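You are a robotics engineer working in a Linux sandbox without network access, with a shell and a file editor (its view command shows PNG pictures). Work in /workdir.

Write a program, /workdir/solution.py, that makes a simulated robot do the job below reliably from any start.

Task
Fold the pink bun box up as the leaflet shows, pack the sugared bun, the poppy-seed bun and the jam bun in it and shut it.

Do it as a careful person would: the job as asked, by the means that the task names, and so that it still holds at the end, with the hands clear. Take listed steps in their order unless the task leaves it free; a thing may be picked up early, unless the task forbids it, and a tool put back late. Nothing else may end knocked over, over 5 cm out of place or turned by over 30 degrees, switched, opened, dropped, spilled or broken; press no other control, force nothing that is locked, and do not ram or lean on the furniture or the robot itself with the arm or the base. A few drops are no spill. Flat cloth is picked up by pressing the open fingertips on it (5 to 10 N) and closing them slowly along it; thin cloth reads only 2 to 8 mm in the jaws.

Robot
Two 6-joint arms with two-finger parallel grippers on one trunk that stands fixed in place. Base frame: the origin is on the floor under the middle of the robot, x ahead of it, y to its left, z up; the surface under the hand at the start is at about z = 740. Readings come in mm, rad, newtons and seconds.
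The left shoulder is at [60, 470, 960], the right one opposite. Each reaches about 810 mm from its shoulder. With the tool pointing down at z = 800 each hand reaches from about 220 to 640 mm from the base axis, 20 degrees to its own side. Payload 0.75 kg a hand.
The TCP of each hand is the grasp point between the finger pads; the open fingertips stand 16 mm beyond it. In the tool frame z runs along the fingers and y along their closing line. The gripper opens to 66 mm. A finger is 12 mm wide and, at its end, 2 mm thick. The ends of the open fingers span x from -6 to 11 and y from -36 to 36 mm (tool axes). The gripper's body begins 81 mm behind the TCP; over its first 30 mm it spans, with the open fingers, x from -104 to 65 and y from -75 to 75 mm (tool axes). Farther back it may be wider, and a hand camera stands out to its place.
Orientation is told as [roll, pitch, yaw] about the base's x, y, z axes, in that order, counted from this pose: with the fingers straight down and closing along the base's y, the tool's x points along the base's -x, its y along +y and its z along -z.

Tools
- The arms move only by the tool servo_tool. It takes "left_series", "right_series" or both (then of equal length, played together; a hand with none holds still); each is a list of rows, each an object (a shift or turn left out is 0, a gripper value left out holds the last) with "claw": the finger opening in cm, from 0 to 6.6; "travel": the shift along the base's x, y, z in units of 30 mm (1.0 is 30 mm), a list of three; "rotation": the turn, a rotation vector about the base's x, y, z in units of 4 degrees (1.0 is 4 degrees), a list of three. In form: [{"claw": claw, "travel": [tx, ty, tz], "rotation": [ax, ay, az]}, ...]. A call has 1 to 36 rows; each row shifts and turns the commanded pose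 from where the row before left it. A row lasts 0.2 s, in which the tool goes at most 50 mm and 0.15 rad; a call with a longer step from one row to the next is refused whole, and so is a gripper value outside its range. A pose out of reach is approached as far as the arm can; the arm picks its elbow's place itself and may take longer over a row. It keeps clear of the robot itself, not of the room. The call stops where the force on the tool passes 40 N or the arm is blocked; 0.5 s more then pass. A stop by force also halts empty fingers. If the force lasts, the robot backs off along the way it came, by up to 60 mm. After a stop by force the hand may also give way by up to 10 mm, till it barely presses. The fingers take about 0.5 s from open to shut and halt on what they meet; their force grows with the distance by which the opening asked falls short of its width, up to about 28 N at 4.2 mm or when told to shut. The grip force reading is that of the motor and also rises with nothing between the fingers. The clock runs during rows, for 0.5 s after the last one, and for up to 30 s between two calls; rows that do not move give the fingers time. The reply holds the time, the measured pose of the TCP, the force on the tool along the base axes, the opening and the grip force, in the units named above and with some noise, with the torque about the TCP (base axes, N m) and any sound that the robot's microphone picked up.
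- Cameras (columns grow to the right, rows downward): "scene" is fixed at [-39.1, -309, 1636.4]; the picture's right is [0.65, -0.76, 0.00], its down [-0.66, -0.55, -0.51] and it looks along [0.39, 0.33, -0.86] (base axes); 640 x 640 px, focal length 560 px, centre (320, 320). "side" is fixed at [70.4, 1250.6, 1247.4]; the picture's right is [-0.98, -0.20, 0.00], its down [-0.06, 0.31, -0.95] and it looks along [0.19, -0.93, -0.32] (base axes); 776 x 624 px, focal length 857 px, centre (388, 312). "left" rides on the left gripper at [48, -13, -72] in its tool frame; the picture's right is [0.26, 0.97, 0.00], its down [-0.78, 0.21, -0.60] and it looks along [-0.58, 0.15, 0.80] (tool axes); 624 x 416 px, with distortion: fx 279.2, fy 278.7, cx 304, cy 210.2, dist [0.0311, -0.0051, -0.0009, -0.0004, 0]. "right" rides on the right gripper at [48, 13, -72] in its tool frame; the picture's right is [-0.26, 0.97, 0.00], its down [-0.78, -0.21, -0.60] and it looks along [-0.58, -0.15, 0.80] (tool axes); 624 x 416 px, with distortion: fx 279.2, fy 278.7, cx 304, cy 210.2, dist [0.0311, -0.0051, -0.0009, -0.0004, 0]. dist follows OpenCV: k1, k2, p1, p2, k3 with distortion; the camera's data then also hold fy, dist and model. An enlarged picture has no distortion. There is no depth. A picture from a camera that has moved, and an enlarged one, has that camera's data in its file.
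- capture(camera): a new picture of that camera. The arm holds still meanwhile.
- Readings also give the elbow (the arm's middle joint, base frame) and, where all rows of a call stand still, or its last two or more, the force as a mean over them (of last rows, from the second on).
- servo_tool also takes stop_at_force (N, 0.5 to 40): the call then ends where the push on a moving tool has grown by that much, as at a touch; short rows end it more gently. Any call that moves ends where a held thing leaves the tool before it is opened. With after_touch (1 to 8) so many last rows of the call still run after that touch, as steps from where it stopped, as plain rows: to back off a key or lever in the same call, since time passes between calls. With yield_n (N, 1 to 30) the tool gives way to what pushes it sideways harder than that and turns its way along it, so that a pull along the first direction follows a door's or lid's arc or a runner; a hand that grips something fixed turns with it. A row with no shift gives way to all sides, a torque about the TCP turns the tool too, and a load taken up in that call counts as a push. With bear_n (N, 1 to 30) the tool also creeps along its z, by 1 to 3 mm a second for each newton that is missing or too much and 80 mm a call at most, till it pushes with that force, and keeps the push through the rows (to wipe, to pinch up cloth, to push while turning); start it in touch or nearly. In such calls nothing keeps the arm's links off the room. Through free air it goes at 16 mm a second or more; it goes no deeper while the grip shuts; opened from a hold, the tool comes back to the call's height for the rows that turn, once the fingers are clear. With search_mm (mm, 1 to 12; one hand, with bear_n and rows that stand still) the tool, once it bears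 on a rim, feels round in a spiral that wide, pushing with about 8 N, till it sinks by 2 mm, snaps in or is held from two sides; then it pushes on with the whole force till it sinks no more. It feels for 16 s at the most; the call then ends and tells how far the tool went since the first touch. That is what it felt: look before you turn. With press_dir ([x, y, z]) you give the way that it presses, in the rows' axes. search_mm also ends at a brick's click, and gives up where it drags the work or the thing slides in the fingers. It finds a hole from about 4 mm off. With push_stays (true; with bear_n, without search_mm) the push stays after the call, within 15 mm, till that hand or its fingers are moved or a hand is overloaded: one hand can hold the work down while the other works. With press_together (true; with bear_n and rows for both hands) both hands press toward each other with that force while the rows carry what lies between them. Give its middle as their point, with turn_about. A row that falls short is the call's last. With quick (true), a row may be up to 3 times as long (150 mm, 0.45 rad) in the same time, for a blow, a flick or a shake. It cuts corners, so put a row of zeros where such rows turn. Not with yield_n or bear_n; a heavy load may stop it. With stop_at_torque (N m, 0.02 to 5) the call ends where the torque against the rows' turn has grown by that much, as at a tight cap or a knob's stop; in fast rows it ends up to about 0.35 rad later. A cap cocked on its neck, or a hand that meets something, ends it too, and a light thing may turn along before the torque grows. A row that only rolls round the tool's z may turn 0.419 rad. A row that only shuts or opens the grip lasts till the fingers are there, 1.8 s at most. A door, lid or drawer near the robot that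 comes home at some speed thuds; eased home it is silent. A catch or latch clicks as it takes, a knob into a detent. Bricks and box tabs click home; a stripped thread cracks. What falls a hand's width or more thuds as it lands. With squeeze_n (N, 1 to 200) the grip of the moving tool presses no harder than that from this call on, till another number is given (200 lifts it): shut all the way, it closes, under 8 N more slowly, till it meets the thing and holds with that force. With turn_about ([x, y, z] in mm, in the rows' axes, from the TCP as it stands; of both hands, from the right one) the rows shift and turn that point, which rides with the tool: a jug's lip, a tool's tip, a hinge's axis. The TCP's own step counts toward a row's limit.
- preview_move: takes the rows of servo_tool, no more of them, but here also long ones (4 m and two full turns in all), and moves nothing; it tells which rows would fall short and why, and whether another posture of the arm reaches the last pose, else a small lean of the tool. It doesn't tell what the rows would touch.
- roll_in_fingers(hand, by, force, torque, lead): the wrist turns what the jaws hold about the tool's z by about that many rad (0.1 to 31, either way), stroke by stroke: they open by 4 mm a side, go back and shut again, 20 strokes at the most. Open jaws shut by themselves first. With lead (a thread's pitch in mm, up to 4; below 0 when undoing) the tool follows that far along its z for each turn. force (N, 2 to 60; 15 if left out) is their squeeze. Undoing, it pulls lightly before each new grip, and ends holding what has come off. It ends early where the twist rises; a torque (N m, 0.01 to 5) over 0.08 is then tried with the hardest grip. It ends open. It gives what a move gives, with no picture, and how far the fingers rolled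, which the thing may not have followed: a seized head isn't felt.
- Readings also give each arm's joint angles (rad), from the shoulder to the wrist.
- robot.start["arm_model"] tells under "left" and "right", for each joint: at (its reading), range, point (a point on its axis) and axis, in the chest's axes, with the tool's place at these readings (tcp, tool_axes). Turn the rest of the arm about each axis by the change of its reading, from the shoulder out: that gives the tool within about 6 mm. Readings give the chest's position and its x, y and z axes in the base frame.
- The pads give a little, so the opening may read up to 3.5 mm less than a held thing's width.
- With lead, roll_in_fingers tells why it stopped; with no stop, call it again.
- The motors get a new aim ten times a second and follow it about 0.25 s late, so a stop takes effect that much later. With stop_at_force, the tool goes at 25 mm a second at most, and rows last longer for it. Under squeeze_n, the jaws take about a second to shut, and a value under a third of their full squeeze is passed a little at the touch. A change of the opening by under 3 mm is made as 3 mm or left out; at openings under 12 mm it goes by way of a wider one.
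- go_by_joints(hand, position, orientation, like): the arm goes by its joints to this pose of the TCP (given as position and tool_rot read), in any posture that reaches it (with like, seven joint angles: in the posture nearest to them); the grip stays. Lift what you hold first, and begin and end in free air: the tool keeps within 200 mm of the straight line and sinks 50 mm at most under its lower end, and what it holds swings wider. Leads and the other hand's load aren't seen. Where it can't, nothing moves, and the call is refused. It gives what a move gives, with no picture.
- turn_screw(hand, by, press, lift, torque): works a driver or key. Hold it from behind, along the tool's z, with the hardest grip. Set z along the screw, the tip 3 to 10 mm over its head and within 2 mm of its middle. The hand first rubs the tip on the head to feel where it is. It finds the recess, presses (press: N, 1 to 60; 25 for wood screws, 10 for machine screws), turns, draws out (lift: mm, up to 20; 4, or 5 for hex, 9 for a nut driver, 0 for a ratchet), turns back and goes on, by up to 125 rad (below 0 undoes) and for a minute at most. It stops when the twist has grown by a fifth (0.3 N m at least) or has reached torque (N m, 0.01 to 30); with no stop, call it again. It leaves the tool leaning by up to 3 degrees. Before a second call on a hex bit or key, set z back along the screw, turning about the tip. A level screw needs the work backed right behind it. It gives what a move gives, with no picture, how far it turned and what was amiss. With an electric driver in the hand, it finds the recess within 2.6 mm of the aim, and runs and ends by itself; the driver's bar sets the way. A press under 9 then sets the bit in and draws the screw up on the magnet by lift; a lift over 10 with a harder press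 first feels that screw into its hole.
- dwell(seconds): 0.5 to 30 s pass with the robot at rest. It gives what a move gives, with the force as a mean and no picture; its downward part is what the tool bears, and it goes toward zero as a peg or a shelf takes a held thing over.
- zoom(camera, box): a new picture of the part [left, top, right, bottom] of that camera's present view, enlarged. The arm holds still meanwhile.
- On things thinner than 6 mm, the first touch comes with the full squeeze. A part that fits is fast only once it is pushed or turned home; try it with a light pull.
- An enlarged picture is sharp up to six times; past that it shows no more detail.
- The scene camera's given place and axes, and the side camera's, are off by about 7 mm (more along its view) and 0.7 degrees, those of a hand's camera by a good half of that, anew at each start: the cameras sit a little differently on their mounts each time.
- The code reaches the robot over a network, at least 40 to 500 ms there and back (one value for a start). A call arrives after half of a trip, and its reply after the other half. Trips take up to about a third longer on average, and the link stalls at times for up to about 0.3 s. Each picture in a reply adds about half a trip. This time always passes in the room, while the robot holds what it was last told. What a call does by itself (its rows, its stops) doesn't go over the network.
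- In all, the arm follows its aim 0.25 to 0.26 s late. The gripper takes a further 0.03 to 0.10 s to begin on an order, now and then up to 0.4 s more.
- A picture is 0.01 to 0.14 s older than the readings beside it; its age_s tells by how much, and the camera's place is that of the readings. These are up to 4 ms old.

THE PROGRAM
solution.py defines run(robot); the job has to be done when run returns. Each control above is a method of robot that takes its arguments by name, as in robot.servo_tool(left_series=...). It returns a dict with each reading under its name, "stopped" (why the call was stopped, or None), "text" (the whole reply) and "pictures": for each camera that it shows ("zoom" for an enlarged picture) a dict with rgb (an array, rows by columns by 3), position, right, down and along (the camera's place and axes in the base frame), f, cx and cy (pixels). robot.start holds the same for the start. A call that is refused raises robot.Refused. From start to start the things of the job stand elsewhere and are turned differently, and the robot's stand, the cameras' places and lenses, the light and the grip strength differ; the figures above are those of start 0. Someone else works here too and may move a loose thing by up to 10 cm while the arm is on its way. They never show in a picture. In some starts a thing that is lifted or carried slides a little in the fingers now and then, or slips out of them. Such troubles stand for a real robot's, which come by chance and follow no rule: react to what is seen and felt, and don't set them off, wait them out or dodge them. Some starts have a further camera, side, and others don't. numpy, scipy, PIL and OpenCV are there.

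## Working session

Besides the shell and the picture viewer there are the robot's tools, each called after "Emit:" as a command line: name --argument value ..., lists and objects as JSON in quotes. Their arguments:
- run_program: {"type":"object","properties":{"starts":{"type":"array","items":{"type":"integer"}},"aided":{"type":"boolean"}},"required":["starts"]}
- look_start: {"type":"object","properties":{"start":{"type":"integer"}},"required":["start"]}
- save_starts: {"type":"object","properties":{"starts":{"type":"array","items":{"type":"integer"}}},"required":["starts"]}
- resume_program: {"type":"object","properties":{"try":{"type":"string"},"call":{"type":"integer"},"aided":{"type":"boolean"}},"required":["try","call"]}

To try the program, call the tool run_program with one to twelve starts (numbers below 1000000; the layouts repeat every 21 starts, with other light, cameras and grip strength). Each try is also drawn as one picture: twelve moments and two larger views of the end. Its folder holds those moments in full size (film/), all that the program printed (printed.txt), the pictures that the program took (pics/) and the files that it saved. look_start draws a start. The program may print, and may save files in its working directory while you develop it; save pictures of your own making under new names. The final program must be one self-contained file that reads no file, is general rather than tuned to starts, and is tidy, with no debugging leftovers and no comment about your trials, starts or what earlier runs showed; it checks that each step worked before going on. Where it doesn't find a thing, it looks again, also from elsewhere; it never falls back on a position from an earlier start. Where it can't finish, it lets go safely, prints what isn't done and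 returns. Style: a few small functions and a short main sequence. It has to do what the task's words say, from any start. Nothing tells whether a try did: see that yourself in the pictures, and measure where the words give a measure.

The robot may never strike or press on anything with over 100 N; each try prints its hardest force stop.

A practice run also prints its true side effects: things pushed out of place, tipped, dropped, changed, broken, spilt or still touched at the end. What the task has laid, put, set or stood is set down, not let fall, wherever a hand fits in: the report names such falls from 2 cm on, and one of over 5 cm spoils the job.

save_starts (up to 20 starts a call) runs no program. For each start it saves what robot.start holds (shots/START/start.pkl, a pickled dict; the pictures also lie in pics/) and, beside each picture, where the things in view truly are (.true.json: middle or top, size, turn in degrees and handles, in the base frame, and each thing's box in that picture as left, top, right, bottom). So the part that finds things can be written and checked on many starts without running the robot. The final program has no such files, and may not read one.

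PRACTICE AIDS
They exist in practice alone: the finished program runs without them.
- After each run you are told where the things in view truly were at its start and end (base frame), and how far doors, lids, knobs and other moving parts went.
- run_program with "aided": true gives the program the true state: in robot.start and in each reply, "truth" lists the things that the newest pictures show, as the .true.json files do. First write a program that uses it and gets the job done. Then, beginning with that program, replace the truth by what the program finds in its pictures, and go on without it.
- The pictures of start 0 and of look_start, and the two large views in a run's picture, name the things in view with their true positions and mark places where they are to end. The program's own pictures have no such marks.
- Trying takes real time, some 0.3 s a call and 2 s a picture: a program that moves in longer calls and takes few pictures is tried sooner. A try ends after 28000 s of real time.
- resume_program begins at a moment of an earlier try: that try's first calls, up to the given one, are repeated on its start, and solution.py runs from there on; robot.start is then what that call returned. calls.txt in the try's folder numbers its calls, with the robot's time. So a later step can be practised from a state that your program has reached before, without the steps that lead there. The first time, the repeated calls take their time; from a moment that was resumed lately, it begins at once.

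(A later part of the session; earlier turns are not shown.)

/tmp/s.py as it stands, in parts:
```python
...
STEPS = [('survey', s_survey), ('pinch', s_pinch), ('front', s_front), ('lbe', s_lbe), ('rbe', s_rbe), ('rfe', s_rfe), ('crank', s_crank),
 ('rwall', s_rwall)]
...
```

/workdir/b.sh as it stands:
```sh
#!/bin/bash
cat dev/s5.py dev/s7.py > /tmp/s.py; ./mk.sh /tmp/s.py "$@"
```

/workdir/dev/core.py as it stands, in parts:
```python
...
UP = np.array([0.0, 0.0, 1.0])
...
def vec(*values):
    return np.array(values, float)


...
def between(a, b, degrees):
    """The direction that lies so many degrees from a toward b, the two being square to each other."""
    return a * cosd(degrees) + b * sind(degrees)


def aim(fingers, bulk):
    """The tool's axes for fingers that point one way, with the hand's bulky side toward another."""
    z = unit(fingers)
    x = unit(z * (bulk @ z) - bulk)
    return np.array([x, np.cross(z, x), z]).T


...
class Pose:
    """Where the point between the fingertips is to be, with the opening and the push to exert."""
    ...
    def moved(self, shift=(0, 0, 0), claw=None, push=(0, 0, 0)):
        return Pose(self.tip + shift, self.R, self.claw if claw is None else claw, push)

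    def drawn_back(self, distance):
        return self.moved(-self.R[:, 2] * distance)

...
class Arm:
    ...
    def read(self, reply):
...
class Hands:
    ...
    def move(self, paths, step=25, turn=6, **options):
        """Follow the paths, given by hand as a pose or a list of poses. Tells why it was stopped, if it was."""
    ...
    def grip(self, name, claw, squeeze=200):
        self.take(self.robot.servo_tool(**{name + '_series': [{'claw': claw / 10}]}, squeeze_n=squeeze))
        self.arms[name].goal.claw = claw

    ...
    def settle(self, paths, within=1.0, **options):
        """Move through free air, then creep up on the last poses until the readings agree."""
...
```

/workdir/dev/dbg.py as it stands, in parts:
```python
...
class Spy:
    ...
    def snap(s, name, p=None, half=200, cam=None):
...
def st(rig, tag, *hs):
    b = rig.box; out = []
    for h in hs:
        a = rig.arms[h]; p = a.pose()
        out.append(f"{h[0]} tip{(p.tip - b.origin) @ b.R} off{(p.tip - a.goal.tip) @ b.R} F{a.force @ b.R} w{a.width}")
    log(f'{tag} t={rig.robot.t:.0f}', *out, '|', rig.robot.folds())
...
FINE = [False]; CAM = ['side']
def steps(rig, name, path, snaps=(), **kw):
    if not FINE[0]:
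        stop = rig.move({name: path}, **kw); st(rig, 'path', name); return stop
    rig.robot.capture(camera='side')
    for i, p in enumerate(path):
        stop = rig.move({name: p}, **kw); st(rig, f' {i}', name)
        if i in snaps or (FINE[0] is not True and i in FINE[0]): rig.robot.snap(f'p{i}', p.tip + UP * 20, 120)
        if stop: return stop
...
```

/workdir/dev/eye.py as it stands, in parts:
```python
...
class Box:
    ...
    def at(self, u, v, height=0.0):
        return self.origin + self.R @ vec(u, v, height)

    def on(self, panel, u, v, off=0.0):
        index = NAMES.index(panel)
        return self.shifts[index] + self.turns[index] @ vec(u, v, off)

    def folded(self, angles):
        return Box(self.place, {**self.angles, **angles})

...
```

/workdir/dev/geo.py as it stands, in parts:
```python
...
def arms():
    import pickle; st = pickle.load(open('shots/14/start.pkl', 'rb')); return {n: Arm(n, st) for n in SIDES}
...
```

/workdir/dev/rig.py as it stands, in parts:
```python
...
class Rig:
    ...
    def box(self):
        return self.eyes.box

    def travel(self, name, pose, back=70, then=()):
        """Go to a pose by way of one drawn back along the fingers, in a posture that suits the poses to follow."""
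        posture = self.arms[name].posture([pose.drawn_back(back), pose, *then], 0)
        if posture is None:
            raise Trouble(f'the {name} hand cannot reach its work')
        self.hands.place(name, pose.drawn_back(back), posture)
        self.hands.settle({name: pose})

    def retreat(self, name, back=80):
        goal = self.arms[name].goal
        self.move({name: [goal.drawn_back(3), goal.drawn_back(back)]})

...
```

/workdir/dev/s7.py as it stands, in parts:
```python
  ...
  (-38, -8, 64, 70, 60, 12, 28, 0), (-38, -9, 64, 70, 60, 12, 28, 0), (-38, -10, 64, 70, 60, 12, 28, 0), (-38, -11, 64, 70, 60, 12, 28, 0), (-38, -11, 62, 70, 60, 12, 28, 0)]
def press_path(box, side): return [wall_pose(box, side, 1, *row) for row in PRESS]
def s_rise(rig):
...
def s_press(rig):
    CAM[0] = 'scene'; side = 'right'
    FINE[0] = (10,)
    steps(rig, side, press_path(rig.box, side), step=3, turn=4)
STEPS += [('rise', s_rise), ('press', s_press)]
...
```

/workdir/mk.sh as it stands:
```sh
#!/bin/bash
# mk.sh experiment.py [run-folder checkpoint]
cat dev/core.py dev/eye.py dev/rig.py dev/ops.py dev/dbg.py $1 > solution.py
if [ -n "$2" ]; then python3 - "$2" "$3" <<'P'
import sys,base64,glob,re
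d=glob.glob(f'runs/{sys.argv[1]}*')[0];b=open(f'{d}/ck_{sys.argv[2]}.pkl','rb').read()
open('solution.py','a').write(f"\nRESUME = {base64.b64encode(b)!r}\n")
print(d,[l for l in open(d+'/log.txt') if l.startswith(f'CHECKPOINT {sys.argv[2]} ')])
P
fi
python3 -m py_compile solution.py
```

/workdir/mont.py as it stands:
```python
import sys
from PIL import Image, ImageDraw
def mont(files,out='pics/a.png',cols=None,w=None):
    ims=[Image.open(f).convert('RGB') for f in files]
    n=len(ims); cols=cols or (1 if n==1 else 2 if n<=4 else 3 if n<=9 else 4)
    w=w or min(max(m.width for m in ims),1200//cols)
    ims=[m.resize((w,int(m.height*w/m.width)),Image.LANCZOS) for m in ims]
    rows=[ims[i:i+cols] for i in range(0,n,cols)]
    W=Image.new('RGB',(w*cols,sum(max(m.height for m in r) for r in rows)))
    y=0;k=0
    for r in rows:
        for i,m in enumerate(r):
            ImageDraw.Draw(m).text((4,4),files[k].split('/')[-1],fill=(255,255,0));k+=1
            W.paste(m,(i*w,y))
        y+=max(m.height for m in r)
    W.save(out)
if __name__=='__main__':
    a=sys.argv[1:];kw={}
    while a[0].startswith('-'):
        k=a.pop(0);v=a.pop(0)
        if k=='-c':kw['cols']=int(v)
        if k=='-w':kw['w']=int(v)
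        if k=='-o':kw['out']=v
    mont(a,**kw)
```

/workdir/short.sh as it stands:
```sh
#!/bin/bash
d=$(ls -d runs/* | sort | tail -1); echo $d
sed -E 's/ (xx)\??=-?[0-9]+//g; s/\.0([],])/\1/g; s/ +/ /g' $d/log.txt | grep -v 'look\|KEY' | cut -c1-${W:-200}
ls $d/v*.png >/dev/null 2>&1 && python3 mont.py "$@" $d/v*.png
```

```bash
cd /workdir; ./short.sh
```

```text
runs/058_start10
== press
 0 t=531 r tip[ -7. -104.2 54.8] off[ 0.6 0.1 -0.7] F[-0.5 -0.2 0.6] w63.6 | [358, 197, 741] -4 t0 back?=85 lbe=88 rbe=97 rfe=89 ro=88 rt=9 ri=98
 1 t=533 r tip[ -6.4 -104.6 54.9] off[ 0.8 -0.1 0.4] F[0.5 1.1 5.6] w64.0 | [358, 197, 741] -4 t0 back?=85 lbe=88 rbe=97 rfe=89 ro=88 rt=11 ri=102
 2 t=534 r tip[ -6.3 -109.4 54. ] off[ 1.9 -1.2 -0.5] F[-0.7 -2. 12.2] w64.4 | [358, 197, 741] -4 t0 back?=85 lbe=88 rbe=95 rfe=89 ro=87 rt=14 ri=110
 3 t=536 r tip[ -6.3 -111.2 53. ] off[ 2.2 -1.9 -0.5] F[-2.3 -4.6 21.2] w65.4 | [358, 197, 741] -4 t0 back?=85 lbe=88 rbe=90 rfe=89 ro=86 rt=18 ri=111
 4 t=537 r tip[ -6.2 -110. 52.8] off[ 2.3 -0.8 -0.6] F[ 0.9 0.7 22.1] w65.8 | [358, 197, 741] -4 t0 back?=85 lbe=88 rbe=90 rfe=89 ro=87 rt=22 ri=111
 5 t=538 r tip[ -6.1 -110.4 52.6] off[ 2.4 -1.2 0.2] F[ 1.8 4.3 24.9] w66.0 | [358, 197, 741] -4 t0 back?=85 lbe=88 rbe=90 rfe=89 ro=86 rt=30 ri=101
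 6 t=539 r tip[ -6.3 -111. 51. ] off[ 2.2 -2.7 -1.5] F[-1.2 -3.2 24.7] w65.6 | [358, 197, 741] -4 t0 back?=85 lbe=88 rbe=90 rfe=89 ro=84 rt=62 ri=56
 7 t=540 r tip[ -6.2 -110.2 50.5] off[ 2.4 -2.9 -2. ] F[-1.9 -4.1 26.1] w66.0 | [358, 197, 741] -4 t0 back?=85 lbe=88 rbe=92 rfe=90 ro=84 rt=69 ri=47
 8 t=542 r tip[ -6.1 -108.9 50.2] off[ 2.4 -2.6 -2.3] F[-1.2 -2. 24.4] w66.0 | [358, 197, 741] -4 t0 back?=85 lbe=88 rbe=95 rfe=89 ro=86 rt=72 ri=42
 9 t=543 r tip[ -6.1 -107.6 50.2] off[ 2.4 -2.3 -2.3] F[-0.2 -2.7 25.2] w66.0 | [358, 197, 741] -4 t0 back?=85 lbe=88 rbe=97 rfe=89 ro=86 rt=74 ri=39
 10 t=544 r tip[ -6.1 -105.7 50.2] off[ 2.4 -0.4 -0.3] F[ 1.5 0.3 24.3] w66.0 | [358, 197, 741] -4 t0 back?=85 lbe=88 rbe=100 rfe=89 ro=88 rt=76 ri=35
TRUE [357, 197, 741] -4 t0 back?=85 lbe=88 rbe=99 rfe=89 ro=88 rt=78 ri=34
CHECKPOINT press 341
```

```bash
cd /workdir; python3 - <<'E'
s=open('dev/s7.py').read()
a=s.index('PRESS ='); b=s.index('def press_path')
s=s[:a]+'''PRESS = [(-38, -8, 68, 70, 58, 1, 0, 0), (-38, -8, 66, 70, 60, 2, 6, 0), (-38, -9, 66, 70, 60, 9, 12, 1), (-38, -10, 65, 70, 60, 11, 17, 3), (-38, -12, 64, 70, 60, 12, 20, 4), (-38, -13, 63, 70, 60, 12, 23, 4), (-38, -13, 62, 70, 60, 12, 26, 2), (-38, -13, 61, 70, 60, 12, 26, 0)]
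'''+s[b:]
s=s.replace("    FINE[0] = (10,)\n","""    FINE[0] = (7,)
    pt = lambda a: rig.box.folded({'back': a, 'left back ear': 90}).on('left back ear', 53.5 + 9, 103.5 + 40)
    for _ in range(4):
        rig.robot.capture(camera='right'); rig.robot.capture(camera='left'); rig.robot.capture(camera='side'); b = rig.robot.truth['back']['now']; st(rig, f'back {b}', 'left')
        if b > 89.8: break
        g = rig.arms['left'].goal; rig.move({'left': g.moved(pt(90.5) - pt(b), push=g.push)}, step=2)
""")
open('dev/s7.py','w').write(s)
E
./b.sh 056 rise
```

```text
runs/056_start10 ['CHECKPOINT rise 324\n']
```

Emit:
resume_program --try "056_start10" --call 324 --aided true

```text
start 10: the program ran to its end; ended at 553 s after 30 calls; force stops 0; side effects: bb box is still touched; bb box left back ear is still touched; bb box right roll is still touched; bb box left side is still touched; picture: runs/059_start10/film.png
truly, at the start (base frame, mm): pink bun box middle [320.0, 189.0, 741.0], turned -112.0 degrees; sugared bun middle [425.0, -267.0, 762.0], turned -126.0 degrees; pink bun box inside top [324.0, 188.0, 742.0], turned -112.0 degrees; poppy-seed bun middle [357.0, -216.0, 762.0], turned -57.0 degrees; jam bun middle [289.0, -165.0, 762.0], turned 14.0 degrees; bun platter middle [357.0, -216.0, 745.0], turned 54.0 degrees; pink bun box right inner wall middle [244.0, 1.0, 741.0], turned to 0.0 degrees (shut 90.0, open 0.0); pink bun box right outer wall middle [269.0, 62.0, 741.0], turned to -0.0 degrees (shut 90.0, open 0.0); pink bun box right front ear middle [196.0, 102.0, 741.0], turned to -0.0 degrees (shut 90.0, open 0.0); pink bun box right wall top middle [256.0, 31.0, 741.0], turned to 0.0 degrees (shut 90.0, open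 0.0); pink bun box right back ear middle [349.0, 40.0, 741.0], turned to 0.0 degrees (shut 90.0, open 0.0); pink bun box front wall middle [242.0, 221.0, 741.0], turned to 0.0 degrees (shut 90.0, open 0.0); pink bun box right lid wing middle [432.0, 14.0, 741.0], turned to 0.0 degrees (shut 90.0, open 0.0); pink bun box back wall middle [399.0, 157.0, 741.0], turned to -0.0 degrees (shut 90.0, open 0.0); pink bun box lid middle [476.0, 126.0, 741.0], turned to -0.0 degrees (shut 90.0, open 0.0); pink bun box left front ear middle [291.0, 338.0, 741.0], turned to -0.0 degrees (shut 90.0, open 0.0)
truly, at the end (base frame, mm): pink bun box middle [360.0, 196.0, 741.0], turned -94.0 degrees; sugared bun middle [425.0, -267.0, 762.0], turned -126.0 degrees; pink bun box inside top [364.0, 196.0, 742.0], turned -94.0 degrees; poppy-seed bun middle [357.0, -216.0, 762.0], turned -57.0 degrees; jam bun middle [289.0, -165.0, 762.0], turned 14.0 degrees; pink bun box right wall top middle [352.0, 93.0, 804.0], turned to 72.2 degrees (shut 90.0, open 0.0); pink bun box right outer wall middle [352.0, 91.0, 772.0], turned to 90.1 degrees (shut 90.0, open 0.0); pink bun box left back ear middle [397.0, 298.0, 770.0], turned to 88.4 degrees (shut 90.0, open 0.0); pink bun box left outer wall middle [370.0, 333.0, 741.0], turned to 0.0 degrees (shut 90.0, open 0.0); pink bun box right inner wall middle [354.0, 110.0, 778.0], turned to 79.5 degrees (shut 90.0, open 0.0); pink bun box right front ear middle [319.0, 96.0, 773.0], turned to 89.7 degrees (shut 90.0, open 0.0); pink bun box right back ear middle [382.0, 94.0, 770.0], turned to 96.8 degrees (shut 90.0, open 0.0); pink bun box left front ear middle [313.0, 327.0, 770.0], turned to -0.3 degrees (shut 90.0, open 0.0);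 pink bun box left wall top middle [373.0, 366.0, 741.0], turned to 0.4 degrees (shut 90.0, open 0.0); pink bun box right lid wing middle [403.0, 72.0, 856.0], turned to -1.1 degrees (shut 90.0, open 0.0); pink bun box left inner wall middle [375.0, 398.0, 750.0], turned to 15.7 degrees (shut 90.0, open 0.0)
truly, parts that move: pink bun box right inner wall turns from 90 (shut) to 0 (open) degrees: 0 at the start, 0 to 110.9 on the way, 79.5 at the end; pink bun box right outer wall turns from 90 (shut) to 0 (open) degrees: -0 at the start, -0 to 90.7 on the way, 90.1 at the end; pink bun box right front ear turns from 90 (shut) to 0 (open) degrees: -0 at the start, -0 to 92.9 on the way, 89.7 at the end; pink bun box right wall top turns from 90 (shut) to 0 (open) degrees: 0 at the start, 0 to 72.2 on the way, 72.2 at the end; pink bun box right back ear turns from 90 (shut) to 0 (open) degrees: 0 at the start, 0 to 102 on the way, 96.8 at the end; pink bun box front wall turns from 90 (shut) to 0 (open) degrees: 0 at the start, 0 to 0 on the way, 0 at the end; pink bun box right lid wing turns from 90 (shut) to 0 (open) degrees: 0 at the start, -3.5 to 0.2 on the way, -1.1 at the end; pink bun box back wall turns from 90 (shut) to 0 (open) degrees: -0 at the start, -0 to -0 on the way, -0 at the end
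```

```bash
cd /workdir; ./short.sh
```

```text
runs/059_start10
== press
back 84.7 t=529 l tip[ 11.1 103.2 10.1] off[-0.9 -1. -1.9] F[0.1 0.6 3.9] w1.0 | [358, 197, 742] -4 t0 back?=85 lbe=88 rbe=97 rfe=90 ro=90 rt=9 ri=93
back 84.7 t=532 l tip[ 9.8 103.4 6.1] off[-1.1 -0.8 -1.8] F[0.2 0. 3.7] w1.0 | [358, 197, 742] -4 t0 back?=85 lbe=88 rbe=97 rfe=90 ro=90 rt=9 ri=93
back 84.7 t=534 l tip[ 9.9 103.6 4.7] off[ 0.2 -0.6 0.7] F[-4.1 2.9 14.5] w1.0 | [358, 197, 742] -4 t0 back?=85 lbe=88 rw=-4 rbe=97 rfe=90 ro=90 rt=9 ri=93
back 84.7 t=536 l tip[ 10.2 103.4 4.5] off[ 1.5 -0.8 4.6] F[-7. 4.3 17.9] w1.0 | [358, 197, 742] -4 t1 back?=85 lbe=88 rw=-3 rbe=97 rfe=90 ro=90 rt=9 ri=93
 0 t=541 r tip[ -6. -102.9 56.4] off[ 1.5 -0.1 1. ] F[ 0.9 -0.5 -0.6] w63.6 | [360, 196, 741] -4 t0 back?=85 lbe=88 rw=-3 rbe=97 rfe=90 ro=90 rt=8 ri=93
 1 t=542 r tip[ -5.7 -104.4 55.4] off[ 1.4 -1.4 1. ] F[0.5 0.3 3.2] w64.0 | [360, 196, 741] -4 t0 back?=85 lbe=88 rw=-3 rbe=97 rfe=90 ro=90 rt=11 ri=101
 2 t=544 r tip[ -6.2 -107.9 54.5] off[ 1.8 -2.2 0.1] F[-1.1 -3.1 13.2] w64.4 | [360, 196, 741] -4 t0 back?=85 lbe=88 rw=-3 rbe=97 rfe=90 ro=90 rt=14 ri=109
 3 t=545 r tip[ -6.2 -107.2 54. ] off[ 2.2 -1.4 0.5] F[-0.2 -4.3 17. ] w64.6 | [360, 196, 741] -4 t0 back?=85 lbe=88 rw=-3 rbe=102 rfe=93 ro=91 rt=21 ri=111
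 4 t=546 r tip[ -6.1 -105.1 51.3] off[ 2.5 -0.9 -1.1] F[ 1.3 -3.6 17.8] w65.0 | [360, 196, 741] -4 t0 back?=85 lbe=88 rw=-1 rbe=99 rfe=92 ro=91 rt=65 ri=84
 5 t=548 r tip[ -6.1 -105. 51.1] off[ 2.4 -1.7 -0.4] F[ -1.1 -10.9 22.5] w65.2 | [360, 196, 741] -4 t0 back?=85 lbe=88 rw=-1 rbe=97 rfe=91 ro=90 rt=68 ri=82
 6 t=549 r tip[ -5.8 -104.8 50.4] off[ 2.7 -1.6 -0.1] F[ -2.3 -10.8 26.7] w66.0 | [360, 196, 741] -4 t0 back?=85 lbe=88 rw=-1 rbe=97 rfe=90 ro=90 rt=70 ri=80
 7 t=550 r tip[ -5.7 -104.8 50.2] off[ 2.8 -1.6 0.7] F[ -3.3 -13. 28.5] w66.0 | [360, 196, 741] -4 t0 back?=85 lbe=88 rw=-1 rbe=97 rfe=90 ro=90 rt=71 ri=80
TRUE [360, 196, 741] -4 t0 back?=85 lbe=88 rw=-1 rbe=97 rfe=90 ro=90 rt=72 ri=80
CHECKPOINT press 354
```

```bash
cd /workdir; cat >> dev/s7.py <<'E'
def s_ease(rig):
    def back(): 
        rig.robot.capture(camera='side'); rig.robot.capture(camera='scene')
        w = (rig.robot.truth['right wing']['centre'] - vec(*rig.robot.truth['box']['centre'])) @ rig.box.R
        return round(90 - np.degrees(np.arctan2(w[0] - 53.5, w[2])), 1)
    for k in range(6):
        g = rig.arms['left'].goal; rig.move({'left': g.moved(UP * (6 if k == 0 else 1.2) + rig.box.u * (2 if k == 0 else 0), push=g.push)}, step=2)
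        b = back(); st(rig, f'back {b}', 'left', 'right')
    rig.robot.snap('sc', rig.box.at(0, -100, 40), 80, 'scene')
STEPS += [('ease', s_ease)]
E
./b.sh 059 press
```

```text
runs/059_start10 ['CHECKPOINT press 354\n']
```

Emit:
resume_program --try "059_start10" --call 354 --aided true

```text
start 10: the program ran to its end; ended at 566 s after 23 calls; force stops 0; side effects: bb box left back ear is still touched; bb box right roll is still touched; picture: runs/060_start10/film.png
truly, at the start (base frame, mm): pink bun box middle [320.0, 189.0, 741.0], turned -112.0 degrees; sugared bun middle [425.0, -267.0, 762.0], turned -126.0 degrees; pink bun box inside top [324.0, 188.0, 742.0], turned -112.0 degrees; poppy-seed bun middle [357.0, -216.0, 762.0], turned -57.0 degrees; jam bun middle [289.0, -165.0, 762.0], turned 14.0 degrees; bun platter middle [357.0, -216.0, 745.0], turned 54.0 degrees; pink bun box right inner wall middle [244.0, 1.0, 741.0], turned to 0.0 degrees (shut 90.0, open 0.0); pink bun box right outer wall middle [269.0, 62.0, 741.0], turned to -0.0 degrees (shut 90.0, open 0.0); pink bun box right front ear middle [196.0, 102.0, 741.0], turned to -0.0 degrees (shut 90.0, open 0.0); pink bun box right wall top middle [256.0, 31.0, 741.0], turned to 0.0 degrees (shut 90.0, open 0.0); pink bun box right back ear middle [349.0, 40.0, 741.0], turned to 0.0 degrees (shut 90.0, open 0.0); pink bun box front wall middle [242.0, 221.0, 741.0], turned to 0.0 degrees (shut 90.0, open 0.0); pink bun box right lid wing middle [432.0, 14.0, 741.0], turned to 0.0 degrees (shut 90.0, open 0.0); pink bun box back wall middle [399.0, 157.0, 741.0], turned to -0.0 degrees (shut 90.0, open 0.0); pink bun box lid middle [476.0, 126.0, 741.0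], turned to -0.0 degrees (shut 90.0, open 0.0); pink bun box left front ear middle [291.0, 338.0, 741.0], turned to -0.0 degrees (shut 90.0, open 0.0)
truly, at the end (base frame, mm): pink bun box middle [358.0, 198.0, 741.0], turned -93.0 degrees; sugared bun middle [425.0, -267.0, 762.0], turned -126.0 degrees; pink bun box inside top [362.0, 198.0, 742.0], turned -93.0 degrees; poppy-seed bun middle [357.0, -216.0, 762.0], turned -57.0 degrees; jam bun middle [289.0, -165.0, 762.0], turned 14.0 degrees; pink bun box right wall top middle [353.0, 94.0, 803.0], turned to 91.2 degrees (shut 90.0, open 0.0); pink bun box right outer wall middle [352.0, 92.0, 772.0], turned to 89.3 degrees (shut 90.0, open 0.0); pink bun box left back ear middle [393.0, 301.0, 770.0], turned to 87.1 degrees (shut 90.0, open 0.0); pink bun box right inner wall middle [353.0, 103.0, 773.0], turned to 76.0 degrees (shut 90.0, open 0.0); pink bun box left outer wall middle [365.0, 335.0, 741.0], turned to 0.0 degrees (shut 90.0, open 0.0); pink bun box right front ear middle [319.0, 96.0, 773.0], turned to 89.4 degrees (shut 90.0, open 0.0); pink bun box right back ear middle [382.0, 94.0, 770.0], turned to 91.0 degrees (shut 90.0, open 0.0); pink bun box left front ear middle [308.0, 328.0, 770.0], turned to -0.3 degrees (shut 90.0, open 0.0); pink bun box left wall top middle [366.0, 368.0, 741.0], turned to 0.4 degrees (shut 90.0, open 0.0); pink bun box right lid wing middle [405.0, 75.0, 856.0], turned to -1.1 degrees (shut 90.0, open 0.0); pink bun box left inner wall middle [368.0, 400.0, 750.0], turned to 15.7 degrees (shut 90.0, open 0.0)
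truly, parts that move: pink bun box right inner wall turns from 90 (shut) to 0 (open) degrees: 0 at the start, 0 to 110.9 on the way, 76 at the end; pink bun box right outer wall turns from 90 (shut) to 0 (open) degrees: -0 at the start, -0 to 90.7 on the way, 89.3 at the end; pink bun box right front ear turns from 90 (shut) to 0 (open) degrees: -0 at the start, -0 to 92.9 on the way, 89.4 at the end; pink bun box right wall top turns from 90 (shut) to 0 (open) degrees: 0 at the start, 0 to 91.2 on the way, 91.2 at the end; pink bun box right back ear turns from 90 (shut) to 0 (open) degrees: 0 at the start, 0 to 102 on the way, 91 at the end; pink bun box front wall turns from 90 (shut) to 0 (open) degrees: 0 at the start, 0 to 0 on the way, 0 at the end; pink bun box right lid wing turns from 90 (shut) to 0 (open) degrees: 0 at the start, -3.5 to 0.2 on the way, -1.1 at the end; pink bun box back wall turns from 90 (shut) to 0 (open) degrees: -0 at the start, -0 to -0 on the way, -0 at the end
```

```bash
cd /workdir; W=260 ./short.sh
```

```text
runs/060_start10
== ease
back 90.7 t=554 l tip[ 12.5 103.4 4.7] off[ 2.9 -0.8 2.8] F[ 2.8 -1. 5.9] w1.0 r tip[ -6.1 -104.9 49.2] off[ 2.5 -1.6 -0.3] F[-2.2 -6. 27.3] w66.0 | [360, 196, 741] -4 t0 back?=85 lbe=88 rw=-1 rbe=91 rfe=90 ro=90 rt=87 ri=81
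back 90.7 t=556 l tip[ 11.7 103.9 4.8] off[ 2.1 -0.3 1.6] F[3. 0.8 5.1] w1.0 r tip[ -6.1 -104.7 49.2] off[ 2.5 -1.4 -0.3] F[-1.6 -5.8 25.7] w66.0 | [360, 197, 741] -4 t0 back?=85 lbe=88 rw=-1 rbe=91 rfe=90 ro=90 rt=87 ri=81
back 90.2 t=558 l tip[ 10.3 104.2 4.9] off[ 0.7 -0. 0.5] F[0.9 1.8 6.8] w1.0 r tip[ -6.1 -104.7 49.1] off[ 2.5 -1.4 -0.4] F[-1.2 -3.9 24.6] w66.0 | [359, 197, 741] -4 t0 back?=85 lbe=88 rw=-1 rbe=91 rfe=90 ro=90 rt=87 ri=80
back 89.8 t=560 l tip[ 9.5 104.2 4.9] off[-0.1 -0. -0.6] F[1. 0.7 3.2] w1.0 r tip[ -6.1 -104.5 49.1] off[ 2.5 -1.2 -0.4] F[-1.3 -2.6 23.2] w65.8 | [359, 197, 741] -3 t0 back?=85 lbe=88 rw=-1 rbe=91 rfe=90 ro=90 rt=88 ri=80
back 89.2 t=562 l tip[ 8.4 105.1 5.1] off[-1.2 0.9 -1.7] F[ 3.3 -1.8 1.5] w1.0 r tip[ -6.1 -104.5 48.9] off[ 2.5 -1.3 -0.5] F[-1.4 -2. 23.4] w65.8 | [358, 198, 741] -3 t0 back?=85 lbe=87 rw=-1 rbe=91 rfe=89 ro=90 rt=89 ri=78
back 89.3 t=564 l tip[ 8. 104.9 5.2] off[-1.6 0.7 -2.7] F[0.9 1. 0.8] w1.0 r tip[ -6.2 -104.4 48.8] off[ 2.3 -1.2 -0.6] F[-0.6 -6.1 27.4] w66.0 | [358, 198, 741] -3 t0 back?=85 lbe=87 rw=-1 rbe=91 rfe=89 ro=89 rt=90 ri=77
TRUE [358, 198, 741] -3 t0 back?=85 lbe=87 rw=-1 rbe=91 rfe=89 ro=89 rt=91 ri=76
CHECKPOINT ease 377
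```

```bash
cd /workdir; cat >> dev/s7.py <<'E'
def s_home(rig):
    box = rig.box
    rig.hands.grip('left', 30); rig.robot.capture(camera='scene'); st(rig, 'released', 'left')
    R = aim(between(between(-UP, -box.v, 35), box.u, 12), -box.u)
    P = lambda far, h, f=0: Pose(box.at(0, -105.7 - far, h), R, 0, -box.v * f)
    rig.retreat('left', 90)
    rig.travel('left', P(-60, 60), 60)
    rig.hands.settle({'left': P(-30, 20)})
    FINE[0] = (3, 7)
    steps(rig, 'left', [P(-18, 20), P(-14, 20), P(-11, 20), P(-8, 20), P(-7, 20, 2), P(-7, 20, 4), P(-7, 20, 7), P(-7, 20, 10)], step=3)
    rig.move({'left': P(-40, 30)}); rig.robot.capture(camera='scene'); st(rig, 'off', 'left')
def s_free(rig):
    rig.retreat('left', 90)
    g = rig.arms['right'].goal; rig.move({'right': [g.moved(), g.moved(UP * 15), g.moved(UP * 15).drawn_back(60)]}, step=8)
    rig.robot.capture(camera='scene'); st(rig, 'free', 'right')
    rig.robot.snap('sc', rig.box.at(0, -60, 40), 130, 'scene')
STEPS += [('home', s_home), ('free', s_free)]
E
./b.sh 060 ease
```

```text
runs/060_start10 ['CHECKPOINT ease 377\n']
```

Emit:
resume_program --try "060_start10" --call 377 --aided true

```text
start 10: the program ran to its end; ended at 607 s after 36 calls; force stops 0; side effects: none; picture: runs/061_start10/film.png
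truly, at the start (base frame, mm): pink bun box middle [320.0, 189.0, 741.0], turned -112.0 degrees; sugared bun middle [425.0, -267.0, 762.0], turned -126.0 degrees; pink bun box inside top [324.0, 188.0, 742.0], turned -112.0 degrees; poppy-seed bun middle [357.0, -216.0, 762.0], turned -57.0 degrees; jam bun middle [289.0, -165.0, 762.0], turned 14.0 degrees; bun platter middle [357.0, -216.0, 745.0], turned 54.0 degrees; pink bun box right inner wall middle [244.0, 1.0, 741.0], turned to 0.0 degrees (shut 90.0, open 0.0); pink bun box right outer wall middle [269.0, 62.0, 741.0], turned to -0.0 degrees (shut 90.0, open 0.0); pink bun box right front ear middle [196.0, 102.0, 741.0], turned to -0.0 degrees (shut 90.0, open 0.0); pink bun box right wall top middle [256.0, 31.0, 741.0], turned to 0.0 degrees (shut 90.0, open 0.0); pink bun box right back ear middle [349.0, 40.0, 741.0], turned to 0.0 degrees (shut 90.0, open 0.0); pink bun box front wall middle [242.0, 221.0, 741.0], turned to 0.0 degrees (shut 90.0, open 0.0); pink bun box right lid wing middle [432.0, 14.0, 741.0], turned to 0.0 degrees (shut 90.0, open 0.0); pink bun box back wall middle [399.0, 157.0, 741.0], turned to -0.0 degrees (shut 90.0, open 0.0); pink bun box lid middle [476.0, 126.0, 741.0], turned to -0.0 degrees (shut 90.0, open 0.0); pink bun box left front ear middle [291.0, 338.0, 741.0], turned to -0.0 degrees (shut 90.0, open 0.0)
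truly, at the end (base frame, mm): pink bun box middle [366.0, 193.0, 741.0], turned -98.0 degrees; sugared bun middle [425.0, -267.0, 762.0], turned -126.0 degrees; pink bun box inside top [370.0, 192.0, 742.0], turned -98.0 degrees; poppy-seed bun middle [357.0, -216.0, 762.0], turned -57.0 degrees; jam bun middle [289.0, -165.0, 762.0], turned 14.0 degrees; pink bun box right wall top middle [352.0, 88.0, 805.0], turned to 51.1 degrees (shut 90.0, open 0.0); pink bun box front wall middle [310.0, 200.0, 772.0], turned to 84.6 degrees (shut 90.0, open 0.0); pink bun box right outer wall middle [352.0, 87.0, 772.0], turned to 88.1 degrees (shut 90.0, open 0.0); pink bun box right front ear middle [319.0, 94.0, 772.0], turned to 89.2 degrees (shut 90.0, open 0.0); pink bun box right inner wall middle [355.0, 116.0, 791.0], turned to 71.3 degrees (shut 90.0, open 0.0); pink bun box right back ear middle [391.0, 85.0, 776.0], turned to 88.9 degrees (shut 90.0, open 0.0); pink bun box right lid wing middle [435.0, 62.0, 852.0], turned to -1.1 degrees (shut 90.0, open 0.0); pink bun box lid middle [450.0, 181.0, 851.0], turned to -0.5 degrees (shut 90.0, open 0.0); pink bun box back wall middle [427.0, 185.0, 771.0], turned to 74.1 degrees (shut 90.0, open 0.0); pink bun box left back ear middle [418.0, 291.0, 776.0], turned to 87.1 degrees (shut 90.0, open 0.0); pink bun box tuck flap middle [473.0, 178.0, 928.0], turned to -0.0 degrees (shut 90.0, open 0.0)
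truly, parts that move: pink bun box right inner wall turns from 90 (shut) to 0 (open) degrees: 0 at the start, 0 to 81.3 on the way, 71.3 at the end; pink bun box right outer wall turns from 90 (shut) to 0 (open) degrees: -0 at the start, -0 to 90.1 on the way, 88.1 at the end; pink bun box right front ear turns from 90 (shut) to 0 (open) degrees: -0 at the start, -0 to 89.7 on the way, 89.2 at the end; pink bun box right wall top turns from 90 (shut) to 0 (open) degrees: 0 at the start, 0 to 97.3 on the way, 51.1 at the end; pink bun box right back ear turns from 90 (shut) to 0 (open) degrees: 0 at the start, 0 to 89.7 on the way, 88.9 at the end; pink bun box front wall turns from 90 (shut) to 0 (open) degrees: 0 at the start, 0 to 85.3 on the way, 84.6 at the end; pink bun box right lid wing turns from 90 (shut) to 0 (open) degrees: 0 at the start, -1.1 to 0 on the way, -1.1 at the end; pink bun box back wall turns from 90 (shut) to 0 (open) degrees: -0 at the start, -0 to 85.2 on the way, 74.1 at the end
```

```bash
cd /workdir; W=260 ./short.sh
```

```text
runs/061_start10
== home
released t=567 l tip[ 8.3 105. 5.2] off[-1.3 0.8 -2.8] F[0.6 0.2 1.7] w30.0 | [358, 198, 741] -3 t0 back?=85 lbe=87 rw=-1 rbe=90 rfe=89 ro=89 rt=91 ri=76
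 0 t=584 l tip[ -0.9 -85.3 17.9] off[-0.9 2.4 -2.1] F[-0. -1.1 -2. ] w0.0 | [358, 198, 741] -3 t0 back=85 lbe=87 rw=-1 rbe=89 rfe=89 ro=89 rt=96 ri=70
 1 t=585 l tip[ 1.1 -87. 17.6] off[ 1.1 4.7 -2.4] F[-0.5 2.8 -1.1] w0.0 | [358, 198, 741] -3 t0 back=85 lbe=87 rw=-1 rbe=89 rfe=89 ro=89 rt=96 ri=70
 2 t=587 l tip[ 3.5 -87.4 17.4] off[ 3.5 7.3 -2.6] F[-1.2 5.8 1.6] w0.0 | [358, 198, 741] -3 t0 back=85 lbe=87 rw=-1 rbe=89 rfe=89 ro=89 rt=96 ri=70
 3 t=588 l tip[ 5. -87.9 17.9] off[ 5. 9.8 -2.1] F[-2.4 7.1 2. ] w0.0 | [359, 197, 741] -4 t0 back=85 lbe=87 rw=-1 rbe=89 rfe=89 ro=89 rt=96 ri=70
 4 t=590 l tip[ 5.7 -89.7 17.9] off[ 5.7 9. -2.1] F[-0.8 8.8 3.1] w0.0 | [362, 195, 741] -5 t0 back=85 lbe=87 rw=-1 rbe=89 rfe=89 ro=89 rt=96 ri=70
 5 t=591 l tip[ 6.1 -90.8 18.8] off[ 6.1 7.9 -1.2] F[-0.1 9.7 1.2] w0.0 | [364, 194, 741] -6 t0 back=85 lbe=87 rw=-1 rbe=89 rfe=89 ro=89 rt=96 ri=70
 6 t=592 l tip[ 5.5 -93.5 19.8] off[ 5.5 5.2 -0.2] F[ 1.7 9.2 -0.9] w0.0 | [369, 191, 741] -9 t0 back=85 lbe=87 rw=-1 rbe=89 rfe=89 ro=89 rt=96 ri=70
 7 t=594 l tip[ 5.5 -93.7 20. ] off[ 5.5 5. -0. ] F[ 2.9 11.1 -0.7] w0.0 | [369, 191, 741] -9 t0 back=85 lbe=87 rw=-1 rbe=89 rfe=89 ro=89 rt=96 ri=70
off t=596 l tip[ -0.6 -68.7 29.1] off[-0.6 -3. -0.9] F[ 1.9 -2.8 -1.8] w0.0 | [368, 191, 741] -9 t0 back=85 lbe=87 rw=-1 rbe=89 rfe=89 ro=89 rt=96 ri=69
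CHEAT place [368. 191. -9.] [358.9 197.7 -3.8]
TRUE [368, 191, 741] -9 t0 back=85 lbe=87 rw=-1 rbe=89 rfe=89 ro=89 rt=96 ri=69
CHECKPOINT home 405
== free
free t=604 r tip[ -17.3 -153.3 84. ] off[-1.6 1.1 -1. ] F[ 0.5 -0. 0. ] w63.6 | [366, 193, 741] -8 t0 back=74 lbe=87 rw=-1 rbe=89 rfe=89 ro=88 rt=51 ri=71
TRUE [366, 193, 741] -8 t0 back=74 lbe=87 rw=-1 rbe=89 rfe=89 ro=88 rt=51 ri=71
CHECKPOINT free 413
```

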